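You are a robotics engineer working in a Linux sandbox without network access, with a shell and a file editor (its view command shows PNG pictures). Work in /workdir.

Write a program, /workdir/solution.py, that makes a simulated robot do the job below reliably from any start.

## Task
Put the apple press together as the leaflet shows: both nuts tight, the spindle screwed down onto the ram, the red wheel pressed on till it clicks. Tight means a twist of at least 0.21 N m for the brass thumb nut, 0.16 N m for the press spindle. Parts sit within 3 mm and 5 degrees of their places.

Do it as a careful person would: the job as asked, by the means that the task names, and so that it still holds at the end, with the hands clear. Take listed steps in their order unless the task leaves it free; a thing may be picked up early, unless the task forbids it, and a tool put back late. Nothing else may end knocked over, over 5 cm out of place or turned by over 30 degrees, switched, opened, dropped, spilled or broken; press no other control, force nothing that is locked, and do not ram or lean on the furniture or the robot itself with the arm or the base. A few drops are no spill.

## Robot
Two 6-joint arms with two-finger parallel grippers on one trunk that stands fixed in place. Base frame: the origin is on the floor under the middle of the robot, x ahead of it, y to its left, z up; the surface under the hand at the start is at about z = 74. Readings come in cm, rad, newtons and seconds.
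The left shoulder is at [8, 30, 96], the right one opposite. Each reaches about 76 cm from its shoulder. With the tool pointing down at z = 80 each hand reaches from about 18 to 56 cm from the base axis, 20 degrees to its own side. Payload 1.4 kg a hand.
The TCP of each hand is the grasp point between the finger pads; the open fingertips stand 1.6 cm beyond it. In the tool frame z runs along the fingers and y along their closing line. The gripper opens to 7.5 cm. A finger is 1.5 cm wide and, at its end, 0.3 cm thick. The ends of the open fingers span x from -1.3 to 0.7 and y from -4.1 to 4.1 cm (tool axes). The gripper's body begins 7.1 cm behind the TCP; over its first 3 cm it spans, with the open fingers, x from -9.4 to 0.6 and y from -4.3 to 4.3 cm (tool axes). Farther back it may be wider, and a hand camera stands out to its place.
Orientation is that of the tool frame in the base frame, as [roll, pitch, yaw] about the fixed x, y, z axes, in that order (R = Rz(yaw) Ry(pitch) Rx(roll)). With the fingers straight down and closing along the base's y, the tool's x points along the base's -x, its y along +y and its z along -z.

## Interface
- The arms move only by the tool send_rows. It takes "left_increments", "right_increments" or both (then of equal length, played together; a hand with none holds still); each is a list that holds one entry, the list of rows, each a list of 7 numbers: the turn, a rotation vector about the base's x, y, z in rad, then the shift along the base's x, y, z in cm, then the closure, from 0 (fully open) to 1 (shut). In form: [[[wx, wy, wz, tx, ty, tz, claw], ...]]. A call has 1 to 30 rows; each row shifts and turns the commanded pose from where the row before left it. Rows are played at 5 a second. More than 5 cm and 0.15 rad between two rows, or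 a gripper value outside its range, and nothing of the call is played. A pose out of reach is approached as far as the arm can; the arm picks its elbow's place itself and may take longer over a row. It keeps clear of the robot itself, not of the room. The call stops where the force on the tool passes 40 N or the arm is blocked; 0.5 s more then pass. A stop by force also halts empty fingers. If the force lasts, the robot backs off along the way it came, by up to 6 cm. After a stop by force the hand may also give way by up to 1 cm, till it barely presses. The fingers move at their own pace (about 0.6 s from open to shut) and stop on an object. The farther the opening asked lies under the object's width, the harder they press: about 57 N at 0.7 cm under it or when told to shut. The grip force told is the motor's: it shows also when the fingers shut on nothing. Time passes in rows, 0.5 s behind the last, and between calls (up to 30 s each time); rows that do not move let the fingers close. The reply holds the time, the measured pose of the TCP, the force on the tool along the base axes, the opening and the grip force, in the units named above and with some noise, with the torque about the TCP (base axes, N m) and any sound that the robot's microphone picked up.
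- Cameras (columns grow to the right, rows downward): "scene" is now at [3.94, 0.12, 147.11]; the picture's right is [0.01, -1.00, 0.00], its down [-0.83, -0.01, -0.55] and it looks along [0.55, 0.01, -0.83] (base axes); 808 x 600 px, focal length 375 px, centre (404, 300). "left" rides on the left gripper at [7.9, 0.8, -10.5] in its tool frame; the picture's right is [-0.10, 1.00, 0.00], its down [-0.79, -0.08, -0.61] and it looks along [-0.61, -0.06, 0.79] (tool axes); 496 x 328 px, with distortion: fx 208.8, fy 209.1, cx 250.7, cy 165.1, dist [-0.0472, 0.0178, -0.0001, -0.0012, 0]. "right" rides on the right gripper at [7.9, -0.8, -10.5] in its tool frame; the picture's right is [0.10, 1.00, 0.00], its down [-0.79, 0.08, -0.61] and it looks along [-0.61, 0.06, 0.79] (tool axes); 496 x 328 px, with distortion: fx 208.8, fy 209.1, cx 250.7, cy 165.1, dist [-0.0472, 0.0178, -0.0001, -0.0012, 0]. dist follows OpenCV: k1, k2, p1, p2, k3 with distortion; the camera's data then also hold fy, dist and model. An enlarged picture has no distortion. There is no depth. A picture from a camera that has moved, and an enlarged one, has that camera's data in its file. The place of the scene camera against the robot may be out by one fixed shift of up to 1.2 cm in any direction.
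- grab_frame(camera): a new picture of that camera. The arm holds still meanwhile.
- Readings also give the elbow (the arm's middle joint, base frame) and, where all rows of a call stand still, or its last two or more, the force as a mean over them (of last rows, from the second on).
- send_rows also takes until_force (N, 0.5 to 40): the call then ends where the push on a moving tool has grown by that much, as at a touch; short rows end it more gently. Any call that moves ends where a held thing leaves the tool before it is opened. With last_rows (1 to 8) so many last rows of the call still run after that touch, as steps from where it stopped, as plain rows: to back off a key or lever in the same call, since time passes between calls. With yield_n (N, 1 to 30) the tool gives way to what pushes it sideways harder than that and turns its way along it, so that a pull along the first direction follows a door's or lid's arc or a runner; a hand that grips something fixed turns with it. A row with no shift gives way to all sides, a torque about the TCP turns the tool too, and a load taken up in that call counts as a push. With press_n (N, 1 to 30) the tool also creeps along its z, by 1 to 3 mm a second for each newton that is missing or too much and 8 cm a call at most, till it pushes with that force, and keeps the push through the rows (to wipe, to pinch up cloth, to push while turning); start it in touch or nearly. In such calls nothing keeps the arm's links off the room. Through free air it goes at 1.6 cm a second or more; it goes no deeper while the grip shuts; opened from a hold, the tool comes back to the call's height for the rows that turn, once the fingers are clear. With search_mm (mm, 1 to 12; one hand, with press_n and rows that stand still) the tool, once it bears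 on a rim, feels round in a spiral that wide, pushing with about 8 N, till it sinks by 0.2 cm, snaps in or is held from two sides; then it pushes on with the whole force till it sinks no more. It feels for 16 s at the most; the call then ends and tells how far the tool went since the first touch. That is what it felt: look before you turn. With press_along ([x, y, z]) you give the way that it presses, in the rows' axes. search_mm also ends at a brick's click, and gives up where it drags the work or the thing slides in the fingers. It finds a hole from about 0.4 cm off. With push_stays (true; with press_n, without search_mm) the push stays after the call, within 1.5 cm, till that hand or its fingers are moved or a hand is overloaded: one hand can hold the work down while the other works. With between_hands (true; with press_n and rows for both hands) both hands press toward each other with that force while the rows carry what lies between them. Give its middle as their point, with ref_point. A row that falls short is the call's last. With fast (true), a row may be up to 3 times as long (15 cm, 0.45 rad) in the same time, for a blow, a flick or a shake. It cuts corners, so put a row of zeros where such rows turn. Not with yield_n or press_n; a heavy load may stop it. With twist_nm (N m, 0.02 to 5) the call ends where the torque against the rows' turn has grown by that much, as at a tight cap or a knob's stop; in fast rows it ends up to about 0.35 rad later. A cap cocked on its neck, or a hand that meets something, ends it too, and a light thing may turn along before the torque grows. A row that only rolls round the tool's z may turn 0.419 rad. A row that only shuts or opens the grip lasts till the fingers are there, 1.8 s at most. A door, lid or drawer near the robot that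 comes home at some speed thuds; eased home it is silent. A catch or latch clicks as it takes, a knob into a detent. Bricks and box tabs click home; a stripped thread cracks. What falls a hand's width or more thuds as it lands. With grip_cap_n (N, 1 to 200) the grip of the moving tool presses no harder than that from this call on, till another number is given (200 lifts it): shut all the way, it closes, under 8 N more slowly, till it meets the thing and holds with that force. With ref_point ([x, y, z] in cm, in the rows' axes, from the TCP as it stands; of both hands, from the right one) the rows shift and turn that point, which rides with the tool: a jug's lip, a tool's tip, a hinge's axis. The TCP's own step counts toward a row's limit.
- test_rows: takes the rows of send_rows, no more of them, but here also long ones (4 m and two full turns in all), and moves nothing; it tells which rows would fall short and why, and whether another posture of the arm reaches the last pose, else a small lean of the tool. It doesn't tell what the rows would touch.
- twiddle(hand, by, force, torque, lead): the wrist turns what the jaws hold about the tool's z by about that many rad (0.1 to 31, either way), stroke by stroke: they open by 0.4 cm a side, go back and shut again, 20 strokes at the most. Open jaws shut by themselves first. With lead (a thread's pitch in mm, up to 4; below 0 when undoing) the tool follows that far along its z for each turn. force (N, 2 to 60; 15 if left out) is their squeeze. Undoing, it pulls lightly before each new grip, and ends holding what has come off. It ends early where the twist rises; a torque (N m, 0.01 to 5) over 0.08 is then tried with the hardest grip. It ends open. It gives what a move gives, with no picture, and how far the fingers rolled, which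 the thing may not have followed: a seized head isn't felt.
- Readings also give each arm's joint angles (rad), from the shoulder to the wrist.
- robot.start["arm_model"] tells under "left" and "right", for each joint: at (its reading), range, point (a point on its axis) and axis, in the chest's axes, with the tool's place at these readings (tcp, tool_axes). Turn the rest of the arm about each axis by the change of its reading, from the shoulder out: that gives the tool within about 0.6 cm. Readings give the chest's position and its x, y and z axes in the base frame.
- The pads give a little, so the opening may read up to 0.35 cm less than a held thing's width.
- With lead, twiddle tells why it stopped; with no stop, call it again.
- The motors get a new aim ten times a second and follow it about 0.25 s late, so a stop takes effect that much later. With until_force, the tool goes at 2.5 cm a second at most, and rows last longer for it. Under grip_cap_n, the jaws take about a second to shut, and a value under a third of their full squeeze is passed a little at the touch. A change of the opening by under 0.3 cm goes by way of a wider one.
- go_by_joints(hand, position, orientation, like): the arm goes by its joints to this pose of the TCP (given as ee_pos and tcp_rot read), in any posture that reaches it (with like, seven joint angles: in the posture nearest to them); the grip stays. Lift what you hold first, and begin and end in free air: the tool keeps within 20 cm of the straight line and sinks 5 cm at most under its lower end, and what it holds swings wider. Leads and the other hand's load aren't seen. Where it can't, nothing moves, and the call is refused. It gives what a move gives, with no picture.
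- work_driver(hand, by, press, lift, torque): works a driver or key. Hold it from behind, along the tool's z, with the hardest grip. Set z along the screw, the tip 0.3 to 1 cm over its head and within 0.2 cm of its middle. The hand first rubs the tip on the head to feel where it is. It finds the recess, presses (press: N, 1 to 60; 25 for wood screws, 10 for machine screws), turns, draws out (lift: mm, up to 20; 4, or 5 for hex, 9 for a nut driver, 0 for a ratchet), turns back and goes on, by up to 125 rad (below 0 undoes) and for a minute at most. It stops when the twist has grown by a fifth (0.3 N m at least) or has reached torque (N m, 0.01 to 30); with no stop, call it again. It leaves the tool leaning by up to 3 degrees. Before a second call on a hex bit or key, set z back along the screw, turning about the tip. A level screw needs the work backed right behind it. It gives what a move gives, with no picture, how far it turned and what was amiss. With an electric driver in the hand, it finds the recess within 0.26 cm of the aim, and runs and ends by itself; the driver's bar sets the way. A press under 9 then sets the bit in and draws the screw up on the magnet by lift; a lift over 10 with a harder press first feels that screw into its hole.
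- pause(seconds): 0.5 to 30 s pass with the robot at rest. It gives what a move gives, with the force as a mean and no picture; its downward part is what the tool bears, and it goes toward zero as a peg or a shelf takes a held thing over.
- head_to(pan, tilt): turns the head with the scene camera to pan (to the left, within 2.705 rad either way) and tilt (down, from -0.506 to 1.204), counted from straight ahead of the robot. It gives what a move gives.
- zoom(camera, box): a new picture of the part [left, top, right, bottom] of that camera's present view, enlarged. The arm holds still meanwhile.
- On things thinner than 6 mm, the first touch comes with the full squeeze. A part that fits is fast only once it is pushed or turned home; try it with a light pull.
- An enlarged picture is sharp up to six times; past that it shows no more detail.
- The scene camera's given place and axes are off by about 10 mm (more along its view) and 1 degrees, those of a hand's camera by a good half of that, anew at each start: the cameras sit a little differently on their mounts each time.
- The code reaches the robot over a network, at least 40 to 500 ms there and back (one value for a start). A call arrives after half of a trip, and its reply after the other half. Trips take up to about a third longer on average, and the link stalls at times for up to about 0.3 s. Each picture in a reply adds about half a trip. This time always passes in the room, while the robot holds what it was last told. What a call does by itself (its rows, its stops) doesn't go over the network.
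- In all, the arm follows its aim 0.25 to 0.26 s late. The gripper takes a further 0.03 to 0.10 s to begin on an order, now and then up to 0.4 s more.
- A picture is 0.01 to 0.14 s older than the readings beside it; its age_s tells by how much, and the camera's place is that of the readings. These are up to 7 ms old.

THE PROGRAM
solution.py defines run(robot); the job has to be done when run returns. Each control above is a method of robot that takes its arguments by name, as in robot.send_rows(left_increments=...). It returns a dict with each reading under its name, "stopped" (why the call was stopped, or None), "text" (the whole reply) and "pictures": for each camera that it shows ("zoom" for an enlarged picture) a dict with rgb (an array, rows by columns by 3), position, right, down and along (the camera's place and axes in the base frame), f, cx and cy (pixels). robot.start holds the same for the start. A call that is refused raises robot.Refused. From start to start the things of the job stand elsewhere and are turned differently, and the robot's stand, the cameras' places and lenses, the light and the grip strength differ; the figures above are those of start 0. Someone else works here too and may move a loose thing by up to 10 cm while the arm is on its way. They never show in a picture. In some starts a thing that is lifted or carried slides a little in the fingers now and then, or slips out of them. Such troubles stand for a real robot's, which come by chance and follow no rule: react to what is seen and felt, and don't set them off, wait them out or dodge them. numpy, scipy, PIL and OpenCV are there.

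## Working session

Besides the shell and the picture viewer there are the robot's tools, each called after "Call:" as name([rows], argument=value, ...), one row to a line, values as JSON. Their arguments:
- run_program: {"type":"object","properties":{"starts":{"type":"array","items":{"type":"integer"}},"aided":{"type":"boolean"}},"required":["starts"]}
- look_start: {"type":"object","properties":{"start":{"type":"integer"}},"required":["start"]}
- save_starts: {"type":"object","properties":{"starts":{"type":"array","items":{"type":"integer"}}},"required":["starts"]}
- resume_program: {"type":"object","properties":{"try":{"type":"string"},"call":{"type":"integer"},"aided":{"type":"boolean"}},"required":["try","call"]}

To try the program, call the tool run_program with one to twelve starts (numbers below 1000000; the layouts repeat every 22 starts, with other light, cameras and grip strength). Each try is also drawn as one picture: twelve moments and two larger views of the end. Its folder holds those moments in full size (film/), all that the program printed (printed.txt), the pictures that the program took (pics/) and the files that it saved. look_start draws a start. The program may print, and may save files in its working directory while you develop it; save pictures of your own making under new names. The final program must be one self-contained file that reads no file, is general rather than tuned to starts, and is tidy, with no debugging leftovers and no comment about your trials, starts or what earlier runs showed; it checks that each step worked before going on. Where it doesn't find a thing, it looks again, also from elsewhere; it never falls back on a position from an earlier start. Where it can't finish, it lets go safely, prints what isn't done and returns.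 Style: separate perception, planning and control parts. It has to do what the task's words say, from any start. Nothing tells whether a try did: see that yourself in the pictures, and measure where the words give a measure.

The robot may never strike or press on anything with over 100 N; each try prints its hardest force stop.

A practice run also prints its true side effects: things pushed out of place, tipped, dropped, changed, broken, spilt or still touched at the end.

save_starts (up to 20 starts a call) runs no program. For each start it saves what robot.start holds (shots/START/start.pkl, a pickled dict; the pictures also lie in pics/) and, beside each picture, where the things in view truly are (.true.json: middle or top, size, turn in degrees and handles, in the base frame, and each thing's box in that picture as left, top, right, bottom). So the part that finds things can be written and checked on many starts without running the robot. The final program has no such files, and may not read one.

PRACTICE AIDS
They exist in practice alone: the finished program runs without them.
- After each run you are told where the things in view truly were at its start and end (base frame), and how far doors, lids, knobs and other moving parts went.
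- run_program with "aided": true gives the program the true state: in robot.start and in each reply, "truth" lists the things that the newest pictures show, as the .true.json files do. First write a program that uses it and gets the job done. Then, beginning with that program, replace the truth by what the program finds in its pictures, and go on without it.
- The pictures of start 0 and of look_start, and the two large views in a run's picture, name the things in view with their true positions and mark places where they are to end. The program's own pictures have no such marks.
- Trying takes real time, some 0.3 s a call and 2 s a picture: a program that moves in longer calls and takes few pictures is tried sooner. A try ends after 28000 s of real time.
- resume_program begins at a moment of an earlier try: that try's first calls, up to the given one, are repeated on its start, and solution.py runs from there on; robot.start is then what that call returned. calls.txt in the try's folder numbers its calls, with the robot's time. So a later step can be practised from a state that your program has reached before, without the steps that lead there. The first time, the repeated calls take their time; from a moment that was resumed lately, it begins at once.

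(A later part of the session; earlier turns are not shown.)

```bash
cd /workdir; cat src/88_fastening.py src/95_job.py src/80_routes.py; cat dev/e22.py
```

```text
# =============================================================================
# Control: screwing parts down
# =============================================================================

class Fastener:
    """Turns nuts and the spindle. The tool leans, so each stroke swings the whole hand round the thread's axis."""

    FRICTION_TWIST, FIRST_TWIST, SEATED, LIFT = 0.15, 0.25, 0.3, 0.8

    def __init__(self, handler):
        self.handler, self.mover, self.rig = handler, handler.mover, handler.rig

    @staticmethod
    def _arc(arm, tool, axis, angle, drop, step):
        """Aims that swing a tool pose round an upright axis; neither the tool nor a joint turns by more than a step in a row."""
        shares = np.linspace(0, 1, 120)
        qs = arm.angles_for(np.array([shifted(turned(tool, Z * angle * k, axis), -Z * drop * k) for k in shares]))
        travel = np.cumsum(np.append(0, np.maximum(np.abs(np.diff(qs, axis=0)).max(1), abs(angle) * shares[1])))
        chosen = np.searchsorted(travel, np.linspace(0, travel[-1], int(travel[-1] / step) + 2)[1:] - 1e-9)
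        return arm.aims_along(qs[np.maximum(chosen, 0)])

    def _height(self, arm, seat):
        """How far a part on its thread stands above its seat."""
        part = seat.part
        for _ in range(2):
            self.handler.check(arm, arm.relax())
            part.cov = spread((0.4, 0.4, 20 if PERIODS[part.kind] else 0), (0.06, 0.06, 0.2))
            if self.handler.look(arm, part):
                return part.position[2] - seat.where[2, 3]
        raise Setback(f"the {part.kind} is not seen on its thread")

    def screw(self, seat, sweep):
        """Screw a part that rests on its thread down till it is tight."""
        arm, part, thread, width = sweep.arm, seat.part, seat.thread, sweep.grasp.width + sweep.ROOM
        drop, stiff = thread.pitch * sweep.angle / (2 * np.pi), False

        def start():
            return pose(part.position, sweep.where[:3, :3]) @ sweep.grasp.tool

        self.mover.go(arm, shifted(start(), 2.5 * Z), width)
        arm.anchor()
        for stroke in range(int(1.5 * thread.travel / drop) + 8):
            if stroke % 3 == 0 or stiff:
                height = self._height(arm, seat)
                print('  stroke',stroke,'height %.2f'%height,'yaw %.0f'%(yaw_of(part.pose)/DEG))
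            self.handler.reach(arm, start(), 0.35, 0.7)
            first = arm.pose
            try:
                self._grip(arm, part, thread)
                if height < self.SEATED and (stiff or height < -0.05):
                    seat.tight = self._tighten(arm, part, thread, sweep.angle, drop)
                    stiff = False
                else:
                    stiff = self._spin(arm, part, sweep.angle, drop, height < drop + self.SEATED)
            finally:
                arm.set_width(width, grip_cap_n=200)
            angle = -step_between(first, arm.pose)[2]
            height -= drop * angle / sweep.angle
            part.local = shifted(part.pose @ upright(0, 0, 0, -angle), (seat.where[2, 3] + max(height, 0) - part.position[2]) * Z)
            if seat.tight:
                return self.handler.check(arm, arm.rise(3))
            back = self._arc(arm, shifted(turned(start(), -Z * angle, part.position), self.LIFT * Z), part.position, angle, 0, 8 * DEG)
            self.handler.check(arm, arm.play(back + back[-1:] * 2))
        raise Setback(f"the {part.kind} does not get tight")

    @staticmethod
    def _grip(arm, part, thread):
        arm.shut(3.1, grip_cap_n=thread.grip)
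        if not 2.4 < arm.width < 3.4:
            raise Setback(f"the fingers did not close on the {part.kind}")

    def _spin(self, arm, part, angle, drop, near_the_end):
        """One stroke; gives whether it met a resistance."""
        first=arm.pose
        aims = self._arc(arm, arm.pose, part.position, -angle, drop + 0.05, (5 if near_the_end else 7.5) * DEG)
        stopped = arm.play(aims, twist_nm=self.FIRST_TWIST) if near_the_end else arm.play(aims)
        print('     spin %.0f Tz %.2f'%(-step_between(first,arm.pose)[2]/DEG,arm.torque[2]),arm.force,'w',arm.width,(apply(arm.pose,PINCH)-part.position).round(2),stopped)
        if stopped:
            arm.anchor()
        return bool(stopped)

    def _tighten(self, arm, part, thread, angle, drop):
        """One stroke in short steps; gives whether the twist has reached its mark."""
        first=arm.pose
        for aim in self._arc(arm, arm.pose, part.position, -angle, drop / 2, 4 * DEG):
            self.handler.check(arm, arm.play([aim]))
            twist = arm.torque[2] + np.cross(arm.pose[:3, 3] - part.position, arm.force)[2] / 100
            print('     %.0f Tz %.2f %.2f'%(-step_between(first,arm.pose)[2]/DEG,arm.torque[2],twist),arm.force,'w',arm.width,(apply(arm.pose,PINCH)-part.position).round(2))
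            if twist > thread.twist + self.FRICTION_TWIST:
                break
        arm.relax()
        return twist > thread.twist + self.FRICTION_TWIST


# =============================================================================
# The job
# =============================================================================

class Job:
    """Works through the seats in the leaflet's order: look, plan, act, and after a setback back off and look again."""

    HEAD_AIMS = ((0.0, 0.95), (0.08, 0.9), (-0.08, 1.0))
    PATIENCE, CLEARINGS = 12, 14

    def __init__(self, robot):
        self.rig, self.world = Rig(robot), World()
        self.sight, self.planner = Sight(self.rig, self.world), Planner(self.rig, self.world)
        self.survey, self.mover = Survey(self.sight), Mover(self.sight)
        self.handler = Handler(self.mover)
        self.fastener = Fastener(self.handler)
        self.seats, self.upset, self.stirred = [], False, False
        self.at_hand, self.clearings = set(), 0
        self.most_done, self.idle_steps = 0, 0

    def run(self):
        if any(self._attempt(self._get_ready, aim) for aim in self.HEAD_AIMS):
            self._work()
        self._finish()

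    def _attempt(self, action, *arguments):
        try:
            action(*arguments)
        except (Setback, self.rig.robot.Refused, np.linalg.LinAlgError) as setback:
            print(f"Setback: {setback}")
            self.upset = True
            return False
        return True

    def _work(self):
        while self.idle_steps < self.PATIENCE and (self.upset or not all(seat.done for seat in self.seats)):
            self._attempt(self._step)
            done = sum(int(seat.done) + int(seat.part is not None) for seat in self.seats)
            if done > self.most_done:
                self.most_done, self.idle_steps, self.planner.failed = done, 0, []
            self.idle_steps += 1

    def _finish(self):
        """Leave the hands empty and clear, look at the result and say what is wanting."""
        for _ in range(3):
            if self._attempt(self._clear_hands):
                break
        if self.seats:
            self._attempt(self._look_round)
        undone = [f"{seat.kind} ({'not fitted' if seat.part is None else 'not tight'})" for seat in self.seats if not seat.done]
        print("Not done: " + (", ".join(undone) or "everything") if undone or not self.seats else "The press is assembled.")

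    # -- getting ready --------------------------------------------------------

    def _get_ready(self, head_aim):
        if self.upset:
            self._clear_hands()
        else:
            self.mover.clear_the_view()
        self.survey.first(self.sight.aim_head(*head_aim))
        for arm in (self.rig.right, self.rig.left):
            self.mover.calibrate(arm)
        self._look_out()
        press = self.world.one("press")
        self.seats = self.planner.stave_order(stave_seats(press), self.world.all("stave")) + other_seats(press)

    # -- looking --------------------------------------------------------------

    def _clear_hands(self):
        """After a setback back off and set down what is held; then park both arms."""
        for arm in self.rig.arms if self.upset else ():
            self.handler.back_off(arm)
            if arm.held is not None:
                refuge = self.planner.refuge(arm)
                if refuge is None:
                    raise Setback(f"no place to set the {arm.held.kind} down")
                self.handler.put_away(arm, *refuge)
        for arm in sorted(self.rig.arms, key=lambda arm: arm.side * arm.q[0]):
            self.mover.park(arm)
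        self.upset = False

    def _look_round(self):
        """Check the loose parts and those fitted last, and search the panorama for what is missing."""
        recent = list(dict.fromkeys(seat.kind for seat in self.seats if seat.part is not None))[-2:]
        doubtful = [part for part in self.world.parts if not part.fitted or part.kind in recent]
        self.survey.refresh(doubtful, [(seat.kind, seat.where) for seat in self.seats if seat.kind in [*recent, self._next_seat().kind]])
        self._take_stock()

    def _look_out(self):
        """Search with the hand cameras, where the head camera cannot see, for what is still missing."""
        for arm, q, spots in self.mover.lookouts(self.survey.hidden_spots(), 8) if self.survey.missing() else ():
            self.mover.go(arm, q, FULL_WIDTH)
            self.sight.fix(arm, [self.sight.hand_view(arm)], [part for part in self.world.parts if part.kind in ("press", "rack")])
            self.survey.search(self.sight.hand_view(arm, spots, 6))
            if not self.survey.missing():
                return

    def _take_stock(self):
        """Note which part sits in which seat."""
        for seat in self.seats:
            if seat.carrier and self.world.one(seat.carrier) and self.world.one(seat.carrier).fitted:
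                seat.where[:2, 3] = self.world.one(seat.carrier).position[:2]
            if seat.part not in self.world.parts:
                parts = self.world.loose() if self.rig.snapped or not seat.snaps else []
                seat.part, seat.tight = next((part for part in parts if seat.holds(part)), None), False
            if seat.part is not None:
                seat.part.fitted, seat.part.askew = True, False

    # -- one step -------------------------------------------------------------

    def _next_seat(self):
        return next((seat for seat in self.seats if not seat.done), self.seats[-1])

    def _seat_for(self, part):
        return next(seat for seat in self.seats if seat.kind == part.kind and seat.part is None)

    def _later(self, part):
        """Stand-ins for the parts that will be in the press when it is a part's turn."""
        before = self.seats[:self.seats.index(self._seat_for(part))]
        return [Part(seat.kind, seat.where) for seat in before if seat.part is None]

    def _step(self):
        if self.upset or self.stirred or self._next_seat().kind != "stave" or not self.survey.undisturbed():
            self._clear_hands()
            self._look_round()
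            self._look_out()
        seat = self._next_seat()
        if seat.part is None:
            clearing = self._clearing_move()
            self.stirred = clearing is not None
            self._carry_out(clearing or self._move_toward(seat))
        elif not seat.done:
            self._screw(seat)

    def _aside(self, part):
        return self.planner.aside(part, self._seat_for(part), self._later(part))

    def _clearing_move(self):
        """A move that brings a part within reach, or away from where the growing press would shut it in."""
        for part in self.world.loose():
            if part.kind != "stave" and part not in self.at_hand and self.clearings < self.CLEARINGS:
                move = self.planner.rake(part)
                if move is None and self.planner.shut_in(part, self._later(part)):
                    move = self._aside(part)
                if move is not None:
                    self.clearings, self.idle_steps = self.clearings + 1, 0
                    return move
                self.at_hand.add(part)
        return None

    def _move_toward(self, seat):
        parts = self.world.loose(seat.kind)
        parts = [part for part in parts if part.askew or tilt_of(part.pose) > 0.2] or parts
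        if not parts:
            raise Setback(f"no {seat.kind} is to be found")
        move = self.planner.next_move(parts, seat)
        if move is None or move.rating < self.planner.AWKWARD:
            blocker = self.planner.blocker(parts, seat)
            move = blocker and self._aside(blocker) or move
        if move is None:
            raise Setback(f"no way to get the {seat.kind} to its place")
        return move

    def _carry_out(self, move):
        self.planner.failed.append((move.arm, move.grasp))
        self.handler.pick(move)
        if isinstance(move.station, Stroke):
            self.handler.rake(move.arm, move.station, move.put)
            self.handler.place(move.arm, move.source, move.get)
        else:
            self.handler.place(move.arm, move.station, move.put)
        self._take_stock()
        if isinstance(move.station, Seat) and not move.part.fitted:
            move.part.askew = True
            raise Setback(f"the {move.part.kind} does not sit right")
        self.planner.failed.pop()

    def _screw(self, seat):
        sweep = self.planner.sweep(seat.part, seat)
        if sweep is None:
            raise Setback(f"no room to turn the {seat.kind}")
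        self.fastener.screw(seat, sweep)


def run(robot):
    Job(robot).run()


# =============================================================================
# Planning: clearances and routes
# =============================================================================

LEVERS = np.array([60, 60, 45, 30, 24, 16])


def carry(poses, points):
    """Points of a frame at each of many poses."""
    return np.einsum("nij,pj->npi", poses[:, :3, :3], points) + poses[:, None, :3, 3]


def link_spheres(arm, qs):
    """Centres and radii of spheres round an arm's links."""
    (shoulder, elbow, wrist, flange), rotation = arm.calibration.links(qs)
    motor = -4.0 * rotation[..., 0]
    centres = [flange, flange + motor, wrist, wrist + motor] + [wrist + (elbow - wrist) * k for k in (0.25, 0.5, 0.75, 1)] \
        + [elbow + (shoulder - elbow) * k for k in (0.3, 0.6)]
    return np.stack(centres, -2), np.array([4, 4, 4.2, 4.2, 4.5, 5.5, 6.5, 7, 6, 6])


def hand_spheres(arm, qs):
    """A few coarse spheres round a gripper."""
    points = np.array([(-0.5, 0, -0.5), (-4, 0, -7), (-4.4, 0, -13), CAMERA_BOX * (1, arm.side, 1), (3, 0, -12)])
    return carry(arm.calibration.forward(qs), points), np.array([4.5, 7.5, 4, 2.5, 3])


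class Space:
    """What an arm, with what it holds, has to keep clear of."""

    WIDE = 3.0

    def __init__(self, arm, obstacles, width, load=None, other=None):
        self.arm, self.obstacles = arm, obstacles
        self.outline = gripper_outline(arm.side, round(width, 1))
        if load is not None:
            self.outline += load
        self.other = None
        if other is not None:
            spheres = [link_spheres(other, other.q[None]), hand_spheres(other, other.q[None])]
            self.other = np.vstack([s[0][0] for s in spheres]), np.concatenate([s[1] for s in spheres])

    def gaps(self, qs, floor=0.0):
        """The clearance at each set of joint angles; the table counts as lower by floor."""
        arm = self.arm
        tools = arm.calibration.forward(qs)
        links, radii = link_spheres(arm, qs)
        points = carry(tools, self.outline.points)
        gaps = np.minimum(clearance(self.obstacles, points, self.outline.radii, self.WIDE),
                          clearance(self.obstacles, links, radii, self.WIDE))
        gaps = np.minimum(gaps, (points[..., 2] - self.outline.radii).min(1) - TABLE_TOP + floor)
        gaps = np.minimum(gaps, (links[..., 2] - radii).min(1) - TABLE_TOP)
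        near = np.flatnonzero(points[..., 0].min(1) < 26)
        if len(near):
            as_read = carry(arm.chain.forward(qs[near]), self.outline.points)
            gaps[near] = np.min([gaps[near], clearance([TRUNK], as_read, self.outline.radii, self.WIDE),
                                 clearance([TRUNK], points[near], self.outline.radii, self.WIDE) + 1], 0)
        camera = carry(tools, (CAMERA_BOX * (1, arm.side, 1))[None])
        gaps = np.minimum(gaps, 3 * (np.linalg.norm(links[:, 4:] - camera, axis=-1) - (5, 5.5, 6, 6, 6, 6)).min(1))
        if self.other is not None:
            hand, hand_radii = hand_spheres(arm, qs)
            centres, radii = np.concatenate([links, hand], 1), np.concatenate([radii, hand_radii])
            apart = np.linalg.norm(centres[:, :, None] - self.other[0], axis=-1) - radii[:, None] - self.other[1]
            gaps = np.minimum(gaps, apart.min((1, 2)))
        return gaps

    def route(self, start, goal):
        """Joint angles along a clear way, closer together where it is narrow; None if none is found."""
        ends = self.gaps(np.array([start, goal]))
        best, best_want = None, np.inf
        for number, vias in enumerate(self._detours(start, goal)):
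            path = self._densify([start, *vias, goal])
            travel = np.cumsum(np.append(0, np.abs(np.diff(path, axis=0) * LEVERS).max(1)))
            away = np.array([travel, travel[-1] - travel])
            needed = np.minimum((ends[:, None] + 0.05 * np.maximum(away - 12, 0)).min(0) - 0.2, 0.7)
            liked = np.minimum((ends[:, None] + 0.15 * away).min(0) - 0.25, 2.2)
            if np.any(self.gaps(path[2::4]) < needed[2::4]):
                continue
            gaps = self.gaps(path)
            want = np.max(liked - gaps)
            if np.all(gaps >= needed) and want < best_want:
                best, best_want = self._pace(path, gaps), want
            if best_want <= 0.05 * number:
                break
        return best

    def _detours(self, start, goal):
        calibration = self.arm.calibration
        yield []
        ends = calibration.forward(np.array([start, goal]))
        for rises in ((0, 5), (5, 0), (5, 5), (0, 11), (11, 0), (5, 11), (11, 5), (11, 11), (18, 11), (11, 18), (20, 20)):
            vias = [self._lifted(q, tool, rise) for q, tool, rise in zip((start, goal), ends, rises) if rise]
            yield vias
        random = np.random.default_rng(1)
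        for _ in range(60):
            back = [shifted(tool, Z * random.uniform(0, 10) - tool[:3, 2] * random.uniform(0, 8)) for tool in ends]
            vias, margins = calibration.inverse(np.array(back))
            vias = [via if margin > 0 else q for via, margin, q in zip(vias, margins, (start, goal))]
            middle = (vias[0] + vias[1]) / 2 + random.normal((0, -0.3, -0.1, 0, 0, 0), 0.25)
            yield [vias[0], np.clip(middle, self.arm.chain.low + 0.1, self.arm.chain.high - 0.1), vias[1]]

    def _lifted(self, q, tool, rise):
        lifted, margin = self.arm.calibration.inverse(shifted(tool, Z * rise))
        return lifted if margin > 0.02 else q - np.array([0, rise / 50, 0, 0, 0, 0])

    @staticmethod
    def _densify(corners):
        path = [corners[0]]
        for a, b in zip(corners, corners[1:]):
            path += list(np.linspace(a, b, int(np.abs((b - a) * LEVERS).max() / 1.2) + 2)[1:])

    @staticmethod
    def _pace(path, gaps):
        near = np.array([gaps[max(k - 3, 0):k + 4].min() for k in range(len(path))])
        kept, k = [], 0
        while k < len(path) - 1:
            k = min(k + (4 if near[k:k + 5].min() > 2.9 else 2 if near[k] > 1.2 else 1), len(path) - 1)
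            kept.append(path[k])
        return kept
from e6 import *
import traceback
def clock(j): return 'call %d t %.0f'%(j.rig.robot.n,j.rig.robot.t)
def tell(m):

    g=m.grasp;print('PLAN',m.part.kind,m.arm.name,'w',g.width,'lean',g.lean,'pinch',apply(g.tool,PINCH).round(1),'early',m.put.early,'%.1f/%.1f'%(m.get.rating,m.put.rating),'from',m.part.position.round(1),'to',m.put.where[:3,3].round(1),'seat' if isinstance(m.station,Seat) else 'rake' if isinstance(m.station,Stroke) else 'table')
_reach=Handler.reach
def reach(self,arm,target,*a,**k):
    n=arm.rig.robot.n;_reach(self,arm,target,*a,**k)
    print('   reach',arm.rig.robot.n-n,sstep(arm.pose@pose(PINCH),target@pose(PINCH)),'F',arm.force,'w',arm.width)
Handler.reach=reach
_co=Job._carry_out
def co(self,m): tell(m);_co(self,m)
Job._carry_out=co
_step=Job._step
def step(self):
    self.k=getattr(self,'k',0)+1
    print('== STEP',self.k,self._next_seat().kind,clock(self),'real',time.strftime('%H:%M:%S'));pickle.dump(self,open('s%02d.pkl'%self.k,'wb'))
    _step(self)
Job._step=step
_pan=Sight.panorama
def pan(self,first=False):
    v=_pan(self,first)
    if not first: cv2.imwrite('pan_%03d.jpg'%NP[0],draw(v,[p for p in self.world.parts],self.bodies(),1,7));print(' panorama',NP[0])
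    return v
Sight.panorama=pan
_init=Setback.__init__
def init(self,*a):
    Exception.__init__(self,*a);print('!! SETBACK',a,[f.name for f in traceback.extract_stack()[-5:-1]])
Setback.__init__=init
_take=Rig.take
def take(self,reply):
    h=[l for l in reply['text'].splitlines() if l.startswith('heard') or 'out of reach' in l]
    if h: print('   ##',h)
    if reply.get('stopped'): print('   ## stopped',reply['stopped'])
    _take(self,reply)
Rig.take=take
def start_no(): return int(os.getcwd().split('start')[-1])
def ready(robot):
    j=Job(Counted(robot));ok=any(j._attempt(j._get_ready,a) for a in j.HEAD_AIMS)
    print('READY',ok,clock(j),'missing',j.survey.missing())
    for p in j.world.parts:
        if p.kind!='stave': print('  ',p.kind,p.position.round(1),round(yaw_of(p.pose)/DEG))
    return j
def run(robot):
    j=ready(robot)
    try: j._work();j._finish()
    except Exception: print(traceback.format_exc())
    print('END',clock(j));pickle.dump(j,open('end.pkl','wb'))
```

```bash
cd /workdir; grep -h "SETBACK\|## " runs/04[7-9]_*/log.txt runs/05*/log.txt | cut -c1-170 | sort | uniq -c | sort -rn | head -50; ./sm.sh 56 24; grep -n "STEP 1[6-9]" -A14 runs/056_start24/log.txt | cut -c1-220 | sed -n 1,90p
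```

```text
     29 !! SETBACK ('no way to get the nut to its place',) ['_attempt', 'step', '_step', '_move_toward']
     11 !! SETBACK ('the ram does not sit right',) ['step', '_step', 'co', '_carry_out']
      9 !! SETBACK ('no way to get the beam to its place',) ['_attempt', 'step', '_step', '_move_toward']
      7 !! SETBACK ('the nut is not seen on its thread',) ['_step', '_screw', 'screw', '_height']
      6 !! SETBACK ('the stave does not go into its place',) ['co', '_carry_out', 'place', 'enter']
      6    ## ['heard: snap']
      3 !! SETBACK ('the fingers did not close on the nut',) ['_step', '_screw', 'screw', '_grip']
      2 !! SETBACK ('the stave is not seen in the hand',) ['place', 'enter', 'hover', 'watch']
      2 !! SETBACK ('the beam slipped out of the fingers',) ['_step', '_clear_hands', 'back_off', 'check']
      2    ## stopped stopped in row 9 (left hand): the torque grew by the amount asked; the commanded pose is now the measured one
      2    ## stopped stopped in row 8 (right hand): the torque grew by the amount asked; the commanded pose is now the measured one
      2    ## stopped stopped in row 3 (right hand): the torque grew by the amount asked; the commanded pose is now the measured one
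      2    ## stopped stopped in row 11 (right hand): the torque grew by the amount asked; the commanded pose is now the measured one
      1 !! SETBACK ('the wheel is not where it was',) ['co', '_carry_out', 'pick', '_close_in']
      1 !! SETBACK ('the stave does not sit right',) ['step', '_step', 'co', '_carry_out']
      1 !! SETBACK ('the right arm was stopped: stopped in row 5 (right hand): the force on the tool passed its limit at 40 N (the readings are from after the stop); the commande
      1 !! SETBACK ('the right arm was stopped: stopped in row 22 (right hand): the held thing left the tool; the commanded pose is now the measured one',) ['place', 'carry', 'go
      1 !! SETBACK ('the ram slipped out of the fingers',) ['co', '_carry_out', 'pick', 'check']
      1 !! SETBACK ('the nut slipped out of the fingers',) ['place', 'carry', 'watch', 'check']
      1 !! SETBACK ('the nut slipped out of the fingers',) ['co', '_carry_out', 'pick', 'check']
      1 !! SETBACK ('the left arm was stopped: stopped in row 3 (left hand): the held thing left the tool; the commanded pose is now the measured one',) ['place', 'carry', 'go', 
      1 !! SETBACK ('the left arm was stopped: stopped in row 10 (left hand): the force on the tool passed its limit at 40 N (the readings are from after the stop); the commanded
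      1 !! SETBACK ('the flanged hoop is not where it was',) ['co', '_carry_out', 'pick', '_close_in']
      1 !! SETBACK ('the fingers did not close on the nut',) ['_step', 'co', '_carry_out', 'pick']
      1 !! SETBACK ('no nut is to be found',) ['_attempt', 'step', '_step', '_move_toward']
      1    ## stopped stopped in row 8 (left hand): the torque grew by the amount asked; the commanded pose is now the measured one
      1    ## stopped stopped in row 6 (right hand): the held thing left the tool; the commanded pose is now the measured one
      1    ## stopped stopped in row 5 (right hand): the torque grew by the amount asked; the commanded pose is now the measured one
      1    ## stopped stopped in row 5 (right hand): the force on the tool passed its limit at 40 N (the readings are from after the stop); the commanded pose is now the measured
      1    ## stopped stopped in row 4 (right hand): the torque grew by the amount asked; the commanded pose is now the measured one
      1    ## stopped stopped in row 4 (left hand): the torque grew by the amount asked; the commanded pose is now the measured one
      1    ## stopped stopped in row 3 (left hand): the held thing left the tool; the commanded pose is now the measured one
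      1    ## stopped stopped in row 29 (right hand): the torque grew by the amount asked; the commanded pose is now the measured one
      1    ## stopped stopped in row 28 (left hand): the torque grew by the amount asked; the commanded pose is now the measured one
      1    ## stopped stopped in row 23 (right hand): the torque grew by the amount asked; the commanded pose is now the measured one
      1    ## stopped stopped in row 22 (right hand): the held thing left the tool; the commanded pose is now the measured one
      1    ## stopped stopped in row 19 (right hand): the torque grew by the amount asked; the commanded pose is now the measured one
      1    ## stopped stopped in row 19 (left hand): the torque grew by the amount asked; the commanded pose is now the measured one
      1    ## stopped stopped in row 17 (right hand): the torque grew by the amount asked; the commanded pose is now the measured one
      1    ## stopped stopped in row 17 (left hand): the torque grew by the amount asked; the commanded pose is now the measured one
      1    ## stopped stopped in row 16 (right hand): the torque grew by the amount asked; the commanded pose is now the measured one
      1    ## stopped stopped in row 15 (right hand): the torque grew by the amount asked; the commanded pose is now the measured one
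      1    ## stopped stopped in row 12 (right hand): the torque grew by the amount asked; the commanded pose is now the measured one
      1    ## stopped stopped in row 11 (left hand): the torque grew by the amount asked; the commanded pose is now the measured one
      1    ## stopped stopped in row 10 (right hand): the torque grew by the amount asked; the commanded pose is now the measured one
      1    ## stopped stopped in row 10 (left hand): the force on the tool passed its limit at 40 N (the readings are from after the stop); the commanded pose is now the measured
      1    ## stopped stopped (right hand): the held thing left the tool; the commanded pose is now the measured one
      1    ## ['heard: thud']
=== runs/056_start24
READY True call 41 t 67 missing []
2 stave t136 f18 | stave r w1.0 -40 -0.0/-1.3 . .
3 stave t201 f32 | stave r w2.4 -50 -0.3/-0.2 . . . . .
9 stave t556 f112 | stave l w1.0 -60 -0.2/-0.4 . .
10 stave t605 f128 | stave r w1.0 -50 -0.1/-0.4 . .
13 black hoop t748 f164 | black l w0.26 0 -0.6/-0.4 TABLE
14 black hoop t790 f174 | black r w0.96 -50 -0.3/-0.1 .
15 flanged hoop t852 f186 | flanged r w1.41 -30 -0.9/-0.9 TABLE
16 flanged hoop t890 f196 | flanged r w0.96 -35 -0.3/-0.1 .
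17 ram t945 f208 | ram r w2.96 -34 -0.0/-0.1 .
18 beam t987 f216 | beam r w2.96 -40 -0.1/-0.0 # stopped stopped in row 22 (right hand): the held thing left the  !!f220 'the right arm was stopped: stopped in row 22 (right hand): the held thing left the tool; the commanded pose is now the measured one' '_travel']
19 beam t1025 f220 !!f220 'the beam slipped out of the fingers' 'check']
20 beam t1026 f220 S:beam (([ 71.9, -11.3,  74. ]), 0, (1.2159145), False) !!f220 'no way to get the beam to its place' '_move_toward']
21 beam t1033 f220 !!f220 'no way to get the beam to its place' '_move_toward']
22 beam t1041 f220 !!f220 'no way to get the beam to its place' '_move_toward']
23 beam t1044 f220 !!f220 'no way to get the beam to its place' '_move_toward']
24 beam t1048 f220 !!f220 'no way to get the beam to its place' '_move_toward']
25 beam t1051 f220 !!f220 'no way to get the beam to its place' '_move_toward']
26 beam t1054 f220 !!f220 'no way to get the beam to its place' '_move_toward']
27 beam t1058 f220 !!f220 'no way to get the beam to its place' '_move_toward']
28 beam t1061 f220 !!f220 'no way to get the beam to its place' '_move_toward']
Not done: beam (not fitted), nut (not fitted), nut (not fitted), spindle (not fitted), wheel (not fitted)
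END call 740 t 1068
360:== STEP 16 flanged hoop call 567 t 890 real 12:28:43
361- panorama 198
362-  there? stave [ 57.7 -20.7  78. ] ['1.00/33', '0.97/32'] vis 0.32
363-  there? stave [ 60.6 -10.3  78. ] ['1.00/31', '1.00/32'] vis 0.32
364-  there? stave [ 54.9 -19.9  78. ] ['1.00/49', '0.97/32'] vis 0.45
365-  there? black hoop [ 57.9 -15.   79.9] ['0.91/180'] vis 0.42
366-PLAN flanged hoop right w 0.96 lean -35 pinch [8.4 0.  1.1] early 0.0 -0.3/-0.1 from [ 64. -40.  74.] to [ 57.8 -15.1  86.6] seat
367-   reach 0 turn [0.2 0.4 0.3] shift [-0.22  0.08 -0.24] F [ 0.8 -0.8 -0.8] w 2.53
368- fix 198 r ok stave 0.00/0 flanged hoop 0.94/1133 | hand turn [ 0.1 -0.3  0.1] shift [-0.05 -0.01 -0.06] | turn [ 0.   0.1 -0. ] shift [ 0.01 -0.02 -0.02] 0.2s
369-   reach 1 turn [0.1 0.  0.1] shift [0.03 0.06 0.03] F [ 3.6 -0.5  2.2] w 2.53
370- fix 200 r ok stave 0.00/0 flanged hoop 0.94/1056 | hand turn [0.  0.  0.1] shift [0.03 0.07 0.  ] | turn [ 0.  0. -0.] shift [ 0.   -0.01 -0.01] 0.2s
371-   reach 0 turn [ 0.2 -0.  -0. ] shift [-0.08  0.02  0.02] F [ 3.6 -0.5  2.2] w 2.53
372-   reach 1 turn [ 0.1 -0.   0. ] shift [-0.02 -0.   -0.05] F [1.4 0.6 1.1] w 2.53
373-   closed 0.96 0.96
374-   reach 2 turn [ 0.3 -1.1 -0. ] shift [0.3  0.1  0.52] F [ 2.7  0.6 -4.5] w 0.96
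--
385:== STEP 17 ram call 606 t 945 real 12:29:58
386- panorama 210
387-  there? black hoop [ 58.  -15.   79.9] ['0.91/180'] vis 0.43
388-PLAN ram right w 2.96 lean -34 pinch [0.  0.  7.6] early 0 -0.0/-0.1 from [ 48.1 -34.8  74. ] to [ 57.8 -15.1  80. ] seat
389-   reach 0 turn [-0.  -0.1  0.3] shift [0.12 0.09 0.15] F [ 0.3 -0.2 -0.9] w 4.56
390- fix 210 r ok press 0.86/352 ram 0.93/476 | hand turn [ 0.1 -0.1  0.1] shift [-0.03 -0.02 -0.01] | turn [ 0. -0.  0.] shift [-0.01  0.01  0.01] 0.3s
391-   reach 0 turn [-0.  -0.   0.3] shift [0.08 0.15 0.23] F [ 0.3 -0.2 -0.9] w 4.56
392-   reach 1 turn [-0.2 -0.5  0. ] shift [ 0.04 -0.    0.1 ] F [-0.5  0.2  2.3] w 4.56
393-   closed 2.9 2.96
394-   reach 0 turn [-0.1 -0.  -0.4] shift [ 0.19 -0.28 -0.17] F [2.8 0.7 1.5] w 2.9
395- fix 212 r ok press 0.87/552 ram 0.87/397 | hand turn [-0.  0. -0.] shift [-0.01 -0.04  0.01] | turn [-0.1  0.1  0.1] shift [ 0.05  0.02 -0.13] 0.3s
396-   room [0.28 0.44] [3.   1.72]
397-   reach 3 turn [ 0.  -0.1 -0.2] shift [ 0.06 -0.03  0.03] F [-1.6 -0.8 -1.8] w 2.9
398- fix 214 r ok press 0.91/590 ram 0.84/378 | hand turn [-0.  -0.  -0.1] shift [-0.01 -0.03  0.01] | turn [-0.1 -0.1  0.1] shift [ 0.    0.01 -0.01] 0.5s
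399-   before dip [0.02 0.03] [ 0.02 -0.02 -0.08] h 0.76
--
404:== STEP 18 beam call 635 t 987 real 12:30:52
405- panorama 218
406-  there? ram [ 57.9 -15.   80.1] ['0.94/94'] vis 0.49
407-PLAN beam right w 2.96 lean -40 pinch [0.  0.  3.3] early 0 -0.1/-0.0 from [ 48.4 -54.1  74. ] to [ 57.8 -15.1  91.5] seat
408-   reach 0 turn [-0.3 -0.2 -0.2] shift [ 0.1  -0.2   0.48] F [-0.6 -0.1  0. ] w 4.59
409- fix 218 r ok block 0.93/129 beam 0.99/478 | hand turn [-0.2  0.   0. ] shift [-0.02  0.04  0.02] | turn [ 0. -0.  0.] shift [-0.  0.  0.] 0.2s
410-   reach 1 turn [-0.2 -0.3  0. ] shift [0.   0.01 0.11] F [-1.9  0.2  2. ] w 4.59
411- fix 220 r ok block 0.98/172 beam 0.97/520 | hand turn [-0.1  0.  -0. ] shift [0.01 0.04 0.03] | turn [ 0.  0. -0.] shift [ 0.  0. -0.] 0.2s
412-   reach 0 turn [-0.  -0.3  0.1] shift [-0.   -0.03  0.08] F [-1.9  0.2  2. ] w 4.59
413-   reach 5 turn [ 0.1  0.3 -0.2] shift [-0.18  0.03 -0.21] F [ 2.1 -0.7  3.5] w 4.58
414-   closed 2.91 2.96
415-   ## stopped stopped in row 22 (right hand): the held thing left the tool; the commanded pose is now the measured one
416-!! SETBACK ('the right arm was stopped: stopped in row 22 (right hand): the held thing left the tool; the commanded pose is now the measured one',) ['place', 'carry', 'go', '_travel']
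417-Setback: the right arm was stopped: stopped in row 22 (right hand): the held thing left the tool; the commanded pose is now the measured one
418:== STEP 19 beam call 657 t 1025 real 12:31:30
419-!! SETBACK ('the beam slipped out of the fingers',) ['_step', '_clear_hands', 'back_off', 'check']
420-Setback: the beam slipped out of the fingers
421-== STEP 20 beam call 659 t 1026 real 12:31:31
422- panorama 222
423-  there? ram [ 57.9 -15.   80.1] ['0.89/96'] vis 0.49
424-  search beam (array([ 71.9, -11.3,  74. ]), 0, np.float32(1.2159145), False)
425-!! SETBACK ('no way to get the beam to its place',) ['_attempt', 'step', '_step', '_move_toward']
426-Setback: no way to get the beam to its place
427-== STEP 21 beam call 668 t 1033 real 12:31:45
428- panorama 222
429-  there? beam [ 71.9 -11.3  74. ] ['0.97/114'] vis 0.46
430-!! SETBACK ('no way to get the beam to its place',) ['_attempt', 'step', '_step', '_move_toward']
431-Setback: no way to get the beam to its place
432-== STEP 22 beam call 676 t 1041 real 12:31:54
```

```bash
cd /workdir; cat src/70_arm.py; cat src/55_world.py
```

```text
# =============================================================================
# Control of the arms
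# =============================================================================

FULL_WIDTH = 7.5
PINCH = np.array([0.1, 0, 0.95])


def line_between(a, b, shift=1.0, turn=0.08, about=(0, 0, 0)):
    """Poses from a (left out) to b, with a point of the tool on a straight line."""
    pivot = pose(about)
    step = step_between(a @ pivot, b @ pivot)
    count = int(np.ceil(max(np.linalg.norm(step[:3]) / turn, np.linalg.norm(step[3:]) / shift, 1e-6)))
    return np.array([stepped(a @ pivot, step * (k + 1) / count) @ inv(pivot) for k in range(count)])


class Arm:
    """One arm: its readings, the estimate of where its hand truly is, and its moves."""

    ROW_TURN, ROW_SHIFT = 0.145, 4.8
    STIFFNESS = np.array([8000, 8000, 8000, 1000, 1000, 1000])
    FRICTION = DEG * np.array([0.3, 0.85, 0.5, 0.4, 0.38, 0.38])
    SHAKE = (1.1, -1, 0.9, -0.8, 0.7, -0.6, 0.5, -0.4, 0.3, 0, 0)

    def __init__(self, rig, name, start):
        self.rig, self.name, self.side = rig, name, 1 if name == "left" else -1
        self.chain = Chain(start["arm_model"][name], np.array(start["chest position"]))
        self.calibration = Calibration(self.chain)
        self.hand = Body(name + " hand", palm_solids(self.side))
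        self.fingers = [Body("finger", finger_solids(sign), parent=self.hand) for sign in (-1, 1)]
        self.carriages = [Body("carriage", carriage_solids(sign, sign == self.side), parent=finger)
                          for sign, finger in zip((-1, 1), self.fingers)]
        self.command = self.read_pose(start)
        self.mount = inv(self.command) @ camera_pose(start["pictures"][name])
        self.camera = Camera(name, start["pictures"][name], self.mount, self.hand)
        self.bias, self.bias_count = np.zeros(6), np.zeros(6)
        self.claw, self.held, self.grasp, self.hold_width, self.hold_seen = 0.0, None, None, 0.0, None
        self.read, self.slack = self.chain.inverse(self.command)[0], np.zeros(6)
        self.take(start)

    # -- state ----------------------------------------------------------------

    def read_pose(self, reply):
        return pose(reply[self.name + "_ee_pos"], Rotation.from_euler("xyz", reply[self.name + "_tcp_rot"]).as_matrix())

    def take(self, reply):
        self.width, self.joints = float(reply[self.name + "_width"]), list(reply[self.name + "_joint angles"])
        self.force, self.torque = np.array(reply[self.name + "_ft_force"]), np.array(reply[self.name + "_wrist_torque"])
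        for sign, finger in zip((-1, 1), self.fingers):
            finger.local = pose(Y * sign * self.width / 2)
        self.take_pose(self.read_pose(reply))

    def take_pose(self, reading):
        read = self.chain.inverse(reading)[0]
        moved = np.linalg.norm(step_between(self.chain.forward(self.read), reading) * (10, 10, 10, 1, 1, 1))
        if moved > 0.05:
            self.calibration.fade(min(0.12 + moved / 12, 1))
            self.slack = np.clip(self.slack + (read - self.read) / (0.17 * DEG), -1, 1)
        self.reading, self.read = reading, read
        self.slack = np.where(np.abs(self.lead) > 0.25 * DEG, np.sign(self.lead), self.slack)
        self.estimate()

    def estimate(self):
        self.hand.local = self.calibration.tool(self.read, self.slack)
        self.hand.cov = self.calibration.doubt(self.read, self.slack)

    @property
    def pose(self):
        return self.hand.pose

    @property
    def q(self):
        return self.calibration.angles(self.read, self.slack)

    @property
    def aim(self):
        return self.chain.inverse(self.command)[0]

    @property
    def lead(self):
        """How far each joint's aim is ahead of the middle of the band in which friction holds it."""
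        return self.aim - self.read - self.resting(self.read)

    def bodies(self):
        shoulder, elbow, wrist, flange = self.calibration.links(self.q)[0]
        links = Body("links", [rod(shoulder, elbow, 6), rod(elbow, wrist, 5.5), rod(wrist, flange, 5)])
        return [self.hand, links] + self.fingers + self.carriages

    def near_sight_line(self, eye, points):
        """Whether the arm may hide some points from an eye."""
        corners = [*self.calibration.links(self.q)[0], self.pose[:3, 3]]
        along = np.vstack([np.linspace(a, b, 5) for a, b in zip(corners, corners[1:])] + [self.camera.position])
        return np.linalg.norm(np.cross(along[:, None] - eye, unit(points - eye)), axis=-1).min() < 10

    def angles_for(self, poses):
        """Joint angles for poses near the present one, with all that is known of the errors here."""
        return self.calibration.inverse(poses)[0] - self.calibration.inverse(self.pose)[0] + self.q

    def slopes(self, q, point):
        """Turn of the tool and shift of one of its points for a unit turn of each joint."""
        q = q + self.calibration.state[Calibration.OFFSET]
        slopes = self.chain.jacobian(q)
        slopes[3:] += np.cross(slopes[:3].T, self.chain.forward(q)[:3, :3] @ point).T
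        return slopes

    def yielding(self, q, force, point, torque=(0, 0, 0)):
        """How far the joints give way when a point of the tool exerts a force (N) and a torque (N cm)."""
        return self.slopes(q, point).T @ np.concatenate([torque, force]) / self.STIFFNESS

    def resting(self, q):
        """The offset of the aim at which the joints bear the arm and its load with no help from friction."""
        if self.held is None:
            return self.bias
        middle = apply(inv(self.pose), self.held.bounds()[0])
        return self.bias + self.yielding(q, Z * WEIGHTS[self.held.kind], middle)

    # -- moves ----------------------------------------------------------------

    def rows_to(self, aims):
        """Rows that lead the command through the aims (joint angles), rounded as the robot rounds them."""
        rows, command = [], self.command
        for aim in aims:
            start = self.chain.inverse(command)[0]
            for count in itertools.count(1):
                poses = [command, *self.chain.forward(np.linspace(start, aim, count + 1)[1:])]
                steps = np.array([step_between(a, b) for a, b in zip(poses, poses[1:])])
                if np.linalg.norm(steps[:, :3], axis=1).max() < self.ROW_TURN \
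                        and np.linalg.norm(steps[:, 3:], axis=1).max() < self.ROW_SHIFT:
                    break
            for target in poses[1:]:
                step = step_between(command, target)
                rows.append([*step[:3].round(4), *step[3:].round(2), self.claw])
                command = stepped(command, np.array(rows[-1][:6]))
        return rows

    def aims_along(self, path):
        """Aims that run ahead of a path by as much as friction and load hold the joints back."""
        lead = np.clip(self.lead, -self.FRICTION, self.FRICTION)
        aims = []
        for before, after in zip([self.q, *path], path):
            lead = np.clip(lead + (after - before) * self.FRICTION / (0.08 * DEG), -self.FRICTION, self.FRICTION)
            aims.append(after + lead + self.resting(after))
        return aims

    def play(self, aims, **options):
        """Lead the command through some aims; gives the reason if that was stopped."""
        return self.rig.play({self: self.rows_to(aims)}, **options)

    def follow(self, path, **options):
        return self.play(self.aims_along(path), **options)

    def travel(self, path, width=None):
        """Follow a path through free air, and learn from where the joints come to rest."""
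        last_leg = path[-1] - (path[-3] if len(path) > 2 else self.q)
        rows = self.rows_to(self.aims_along(path))
        if width is not None:
            self.claw = 1 - width / FULL_WIDTH
            rows.append([0] * 6 + [self.claw])
        stopped = self.rig.play({self: rows})
        if not stopped and (self.held is None or WEIGHTS[self.held.kind] < 0.5):
            telling = np.abs(last_leg) > 0.6 * DEG
            self.bias_count += telling
            surprise = np.clip(self.lead - np.sign(last_leg) * self.FRICTION, -0.8 * DEG, 0.8 * DEG)
            self.bias = self.bias + telling * surprise / np.minimum(self.bias_count + 1, 8)
        return stopped

    def slide_to(self, target, shift=1.0):
        return self.follow(self.angles_for(line_between(self.pose, target, shift, about=PINCH)))

    def slide(self, offset, shift=1.0):
        return self.slide_to(shifted(self.pose, offset), shift)

    def rise(self, height):
        """Go straight up or, near the end of the arm's reach, by the shoulder alone."""
        if self.calibration.inverse(shifted(self.pose, height * Z))[1] > 0.1:
            return self.slide(height * Z, 0.7)
        change = np.eye(6)[1] * height / self.slopes(self.q, PINCH)[5, 1]
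        return self.follow(self.q + np.outer(np.linspace(0, 1, int(height / 0.7) + 2)[1:], change))

    def relax(self):
        """Take all push out of the joints."""
        return self.play([self.read + self.resting(self.read)])

    def error(self, target, point):
        """The turn, and the shift of a point of the tool, that are still wanting to a target."""
        return step_between(self.pose @ pose(point), target @ pose(point))

    def anchor(self):
        """Set the command anew, to where the arm stands, after a stop has left it unknown."""
        command = self.chain.forward(self.read + self.resting(self.read))
        try:
            reply = self.rig.robot.go_by_joints(hand=self.name, position=command[:3, 3].tolist(), like=self.joints,
                                                orientation=Rotation.from_matrix(command[:3, :3]).as_euler("xyz").tolist())
        except self.rig.robot.Refused:
            return
        self.command = self.read_pose(reply) if reply["stopped"] else command
        self.rig.take(reply)

    def shake_to(self, aim):
        """Shake the wrist less and less about an aim, so that friction leaves it near there."""
        return self.play([aim + DEG * np.array([0, 0, 0, 1, 1, 1]) * size for size in self.SHAKE])

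    def settle_to(self, aim):
        """Rise a little and come down on an aim anew, shaking the other joints; small moves would stick and jump."""
        lead, lift = self.FRICTION * (0, 1, 1, 0, 0, 0), DEG * np.array([0, 0.65, 0.5, 0, 0, 0])
        shake = DEG * np.array([0.5, 0, 0, 1, 1, 1])
        return self.play([aim + shake * size + lead * (1 if k > 2 else -1) - lift * ramp(k, 8, 2) for k, size in enumerate(self.SHAKE)])

    def set_width(self, width, at_most=FULL_WIDTH, **options):
        """Move the fingers; where they are late, give them a little more time."""
        self.claw = float(np.clip(1 - width / FULL_WIDTH, 0, 1))
        for rows in (1, 4):
            self.rig.play({self: [[0] * 6 + [self.claw]] * rows}, **options)
            if width - 0.3 < self.width < at_most + 0.2:
                return

    def shut(self, width, **options):
        """Shut the fingers on something of about a width."""
        self.set_width(0, width, **options)


class Rig:
    """The robot with its two arms."""

    def __init__(self, robot):
        self.robot = robot
        self.arms = self.left, self.right = [Arm(self, name, robot.start) for name in ("left", "right")]
        self.snapped = False

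    def other(self, arm):
        return self.right if arm is self.left else self.left

    def take(self, reply):
        self.snapped |= any(line.startswith("heard") and ("snap" in line or "click" in line) for line in reply["text"].splitlines())
        for arm in self.arms:
            arm.take(reply)

    def play(self, rows, **options):
        """Play rows for one arm or both; gives the reason if they were stopped."""
        length = max(len(own) for own in rows.values())
        for first in range(0, length, 30):
            batch = {arm: np.array((own + [[0] * 6 + [arm.claw]] * length)[first:min(first + 30, length)], float)
                     for arm, own in rows.items()}
            reply = self.robot.send_rows(**{arm.name + "_increments": [own.tolist()] for arm, own in batch.items()}, **options)
            for arm, own in batch.items():
                arm.command = arm.read_pose(reply) if reply["stopped"] else functools.reduce(stepped, own[:, :6], arm.command)
            self.take(reply)
            if reply["stopped"]:
                return reply["stopped"]
            for arm in [arm for arm in rows if f"{arm.name} hand out of reach" in reply["text"]]:
                short_by = np.linalg.norm(step_between(arm.reading, arm.command) * (15, 15, 15, 1, 1, 1))
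                arm.anchor()
                if short_by > 2:
                    return "out of reach"
        return None


# =============================================================================
# The world model
# =============================================================================

FIXTURES = ("press", "rack", "block", "leaflet")
STAVE_PLAY = 0.15


class Setback(Exception):
    """A step did not go as planned; it may be tried again after a fresh look."""


class Part(Body):
    """One thing on the table. It is fitted if it is where it is to stay, and askew if it rests in no regular way."""

    def __init__(self, kind, where, name=None, cov=None):
        super().__init__(name or kind, SHAPES.get(kind, []), where, cov=cov)
        self.kind = kind
        self.fitted, self.askew, self.merit = kind in FIXTURES, False, 0.0

    @property
    def tumbles(self):
        """Whether this is a part on the table that may have turned over without looking much different from afar."""
        return self.kind == "nut" and self.position[2] < TABLE_TOP + 2

    def ends(self):
        """A stave's top as a body of its own, since the stave's long edges say nothing of its height."""
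        return [Body("top", STAVE_TOP, parent=self)] if self.kind == "stave" else []

    def found_near(self, where):
        """Judge whether the part rests as it would in a place; a stave in a pocket or slot is taken to stand true."""
        offset = self.position - where[:3, 3]
        if self.kind == "stave" and where[2, 3] > TABLE_TOP + 0.3:
            self.askew = np.abs(offset).max() > 0.45 or tilt_of(self.pose) > 6 * DEG
            self.local = self.local if self.askew else where
        else:
            self.askew = abs(offset[2]) > 0.3 or tilt_of(self.pose) > 3 * DEG
            if not self.askew and where[2, 3] < TABLE_TOP + 1:
                self.local = upright(*self.position[:2], where[2, 3], yaw_of(self.pose))


def distances(body, points, limit):
    """Distance from each point to a body; where it is more than limit, only that is certain."""
    solids = BULK.get(body.name, body.solids)
    local = apply(inv(body.pose), points)
    low, high = np.min([s.low for s in solids], 0), np.max([s.high for s in solids], 0)
    result = np.maximum(low - local, local - high).max(1)
    near = np.flatnonzero(result < limit)
    if len(near):
        result[near] = np.min([solid.distance(local[near]) for solid in solids], 0)
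    return result + (STAVE_PLAY if body.name == "stave" else 0)


def clearance(obstacles, points, radii, enough=3.0):
    """The least gap between the obstacles and each set of spheres (points: sets x spheres x 3)."""
    flat = points.reshape(-1, 3)
    radii = np.broadcast_to(radii, points.shape[:-1]).ravel()
    gaps = np.full(len(flat), float(enough))
    floor = flat[:, 2] - radii - enough
    for body in obstacles:
        middle, reach = body.bounds()
        near = np.flatnonzero(floor < middle[2] + reach[2])
        near = near[np.all(np.abs(flat[near, :2] - middle[:2]) < reach[:2] + (radii[near] + enough)[:, None], 1)]
        if len(near):
            gaps[near] = np.minimum(gaps[near], distances(body, flat[near], radii[near] + enough) - radii[near])
    return gaps.reshape(points.shape[:-1]).min(-1)


class World:
    """Everything that is known to stand on the table."""

    def __init__(self):
        self.table = Part("table", pose(Z * TABLE_TOP))
        self.parts = []
        self.floor = np.zeros((0, 3))

    def all(self, kind):
        return [part for part in self.parts if part.kind == kind]

    def one(self, kind):
        return next(iter(self.all(kind)), None)

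    def loose(self, kind=None):
        return [part for part in self.parts if not part.fitted and kind in (None, part.kind)]

    def vacant(self, kind, wheres):
        """Those of some poses in which no part of a kind stands."""
        return [where for where in wheres if all(np.linalg.norm(part.position - where[:3, 3]) > 2.4 for part in self.all(kind))]

    def free_slots(self):
        """The poses that staves would have in the rack's empty slots."""
        return self.vacant("stave", [self.one("rack").pose @ pose(slot) for slot in RACK_SLOTS])

    def obstacles(self, *except_for):
        """The bodies that stand still, that is, are in no hand."""
        return [body for body in self.parts if body.parent is None and body not in except_for]

    def places(self):
        """Points within the arms' reach on which a part may stand: on the table, or on a foot of the press."""
        points = grid((18, 84), (-75, 75), 0.5)
        points = points[np.hypot(points[:, 0] - 6, np.abs(points[:, 1]) - 30) < 80]
        points[distances(self.one("press"), points + 0.3 * Z, 1) < 0, 2] += FOOT_TOP
        return points

    def on_floor(self, spots, radius):
        """Whether discs round some spots lie on the table."""
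        rims = (spots[:, None] * (1, 1, 0) + circle(radius, 12) + TABLE_TOP * Z).reshape(-1, 3)
        return (KDTree(self.floor).query(rims)[0] < 1).reshape(len(spots), -1).all(1)

    def resting_poses(self, kind, rest=np.eye(4)):
        """Poses in which a part could rest in some way on the open table, other parts not considered, or in the rack."""
        spots = grid((24, 68), (-60, 60), 4.0 if is_level(rest) else 6.0)
        spots = spots[self.on_floor(spots, np.linalg.norm(apply(rest, part_outline(kind).points)[:, :2], axis=1).max() + 1.5)]
        period = PERIODS[kind] if is_level(rest) else 360 * DEG
        poses = [upright(*spot, yaw) @ rest for spot in spots for yaw in np.arange(0, max(period - DEG, DEG), 30 * DEG)]
        return np.array(poses + (self.free_slots() if kind == "stave" and is_level(rest) else []))
```

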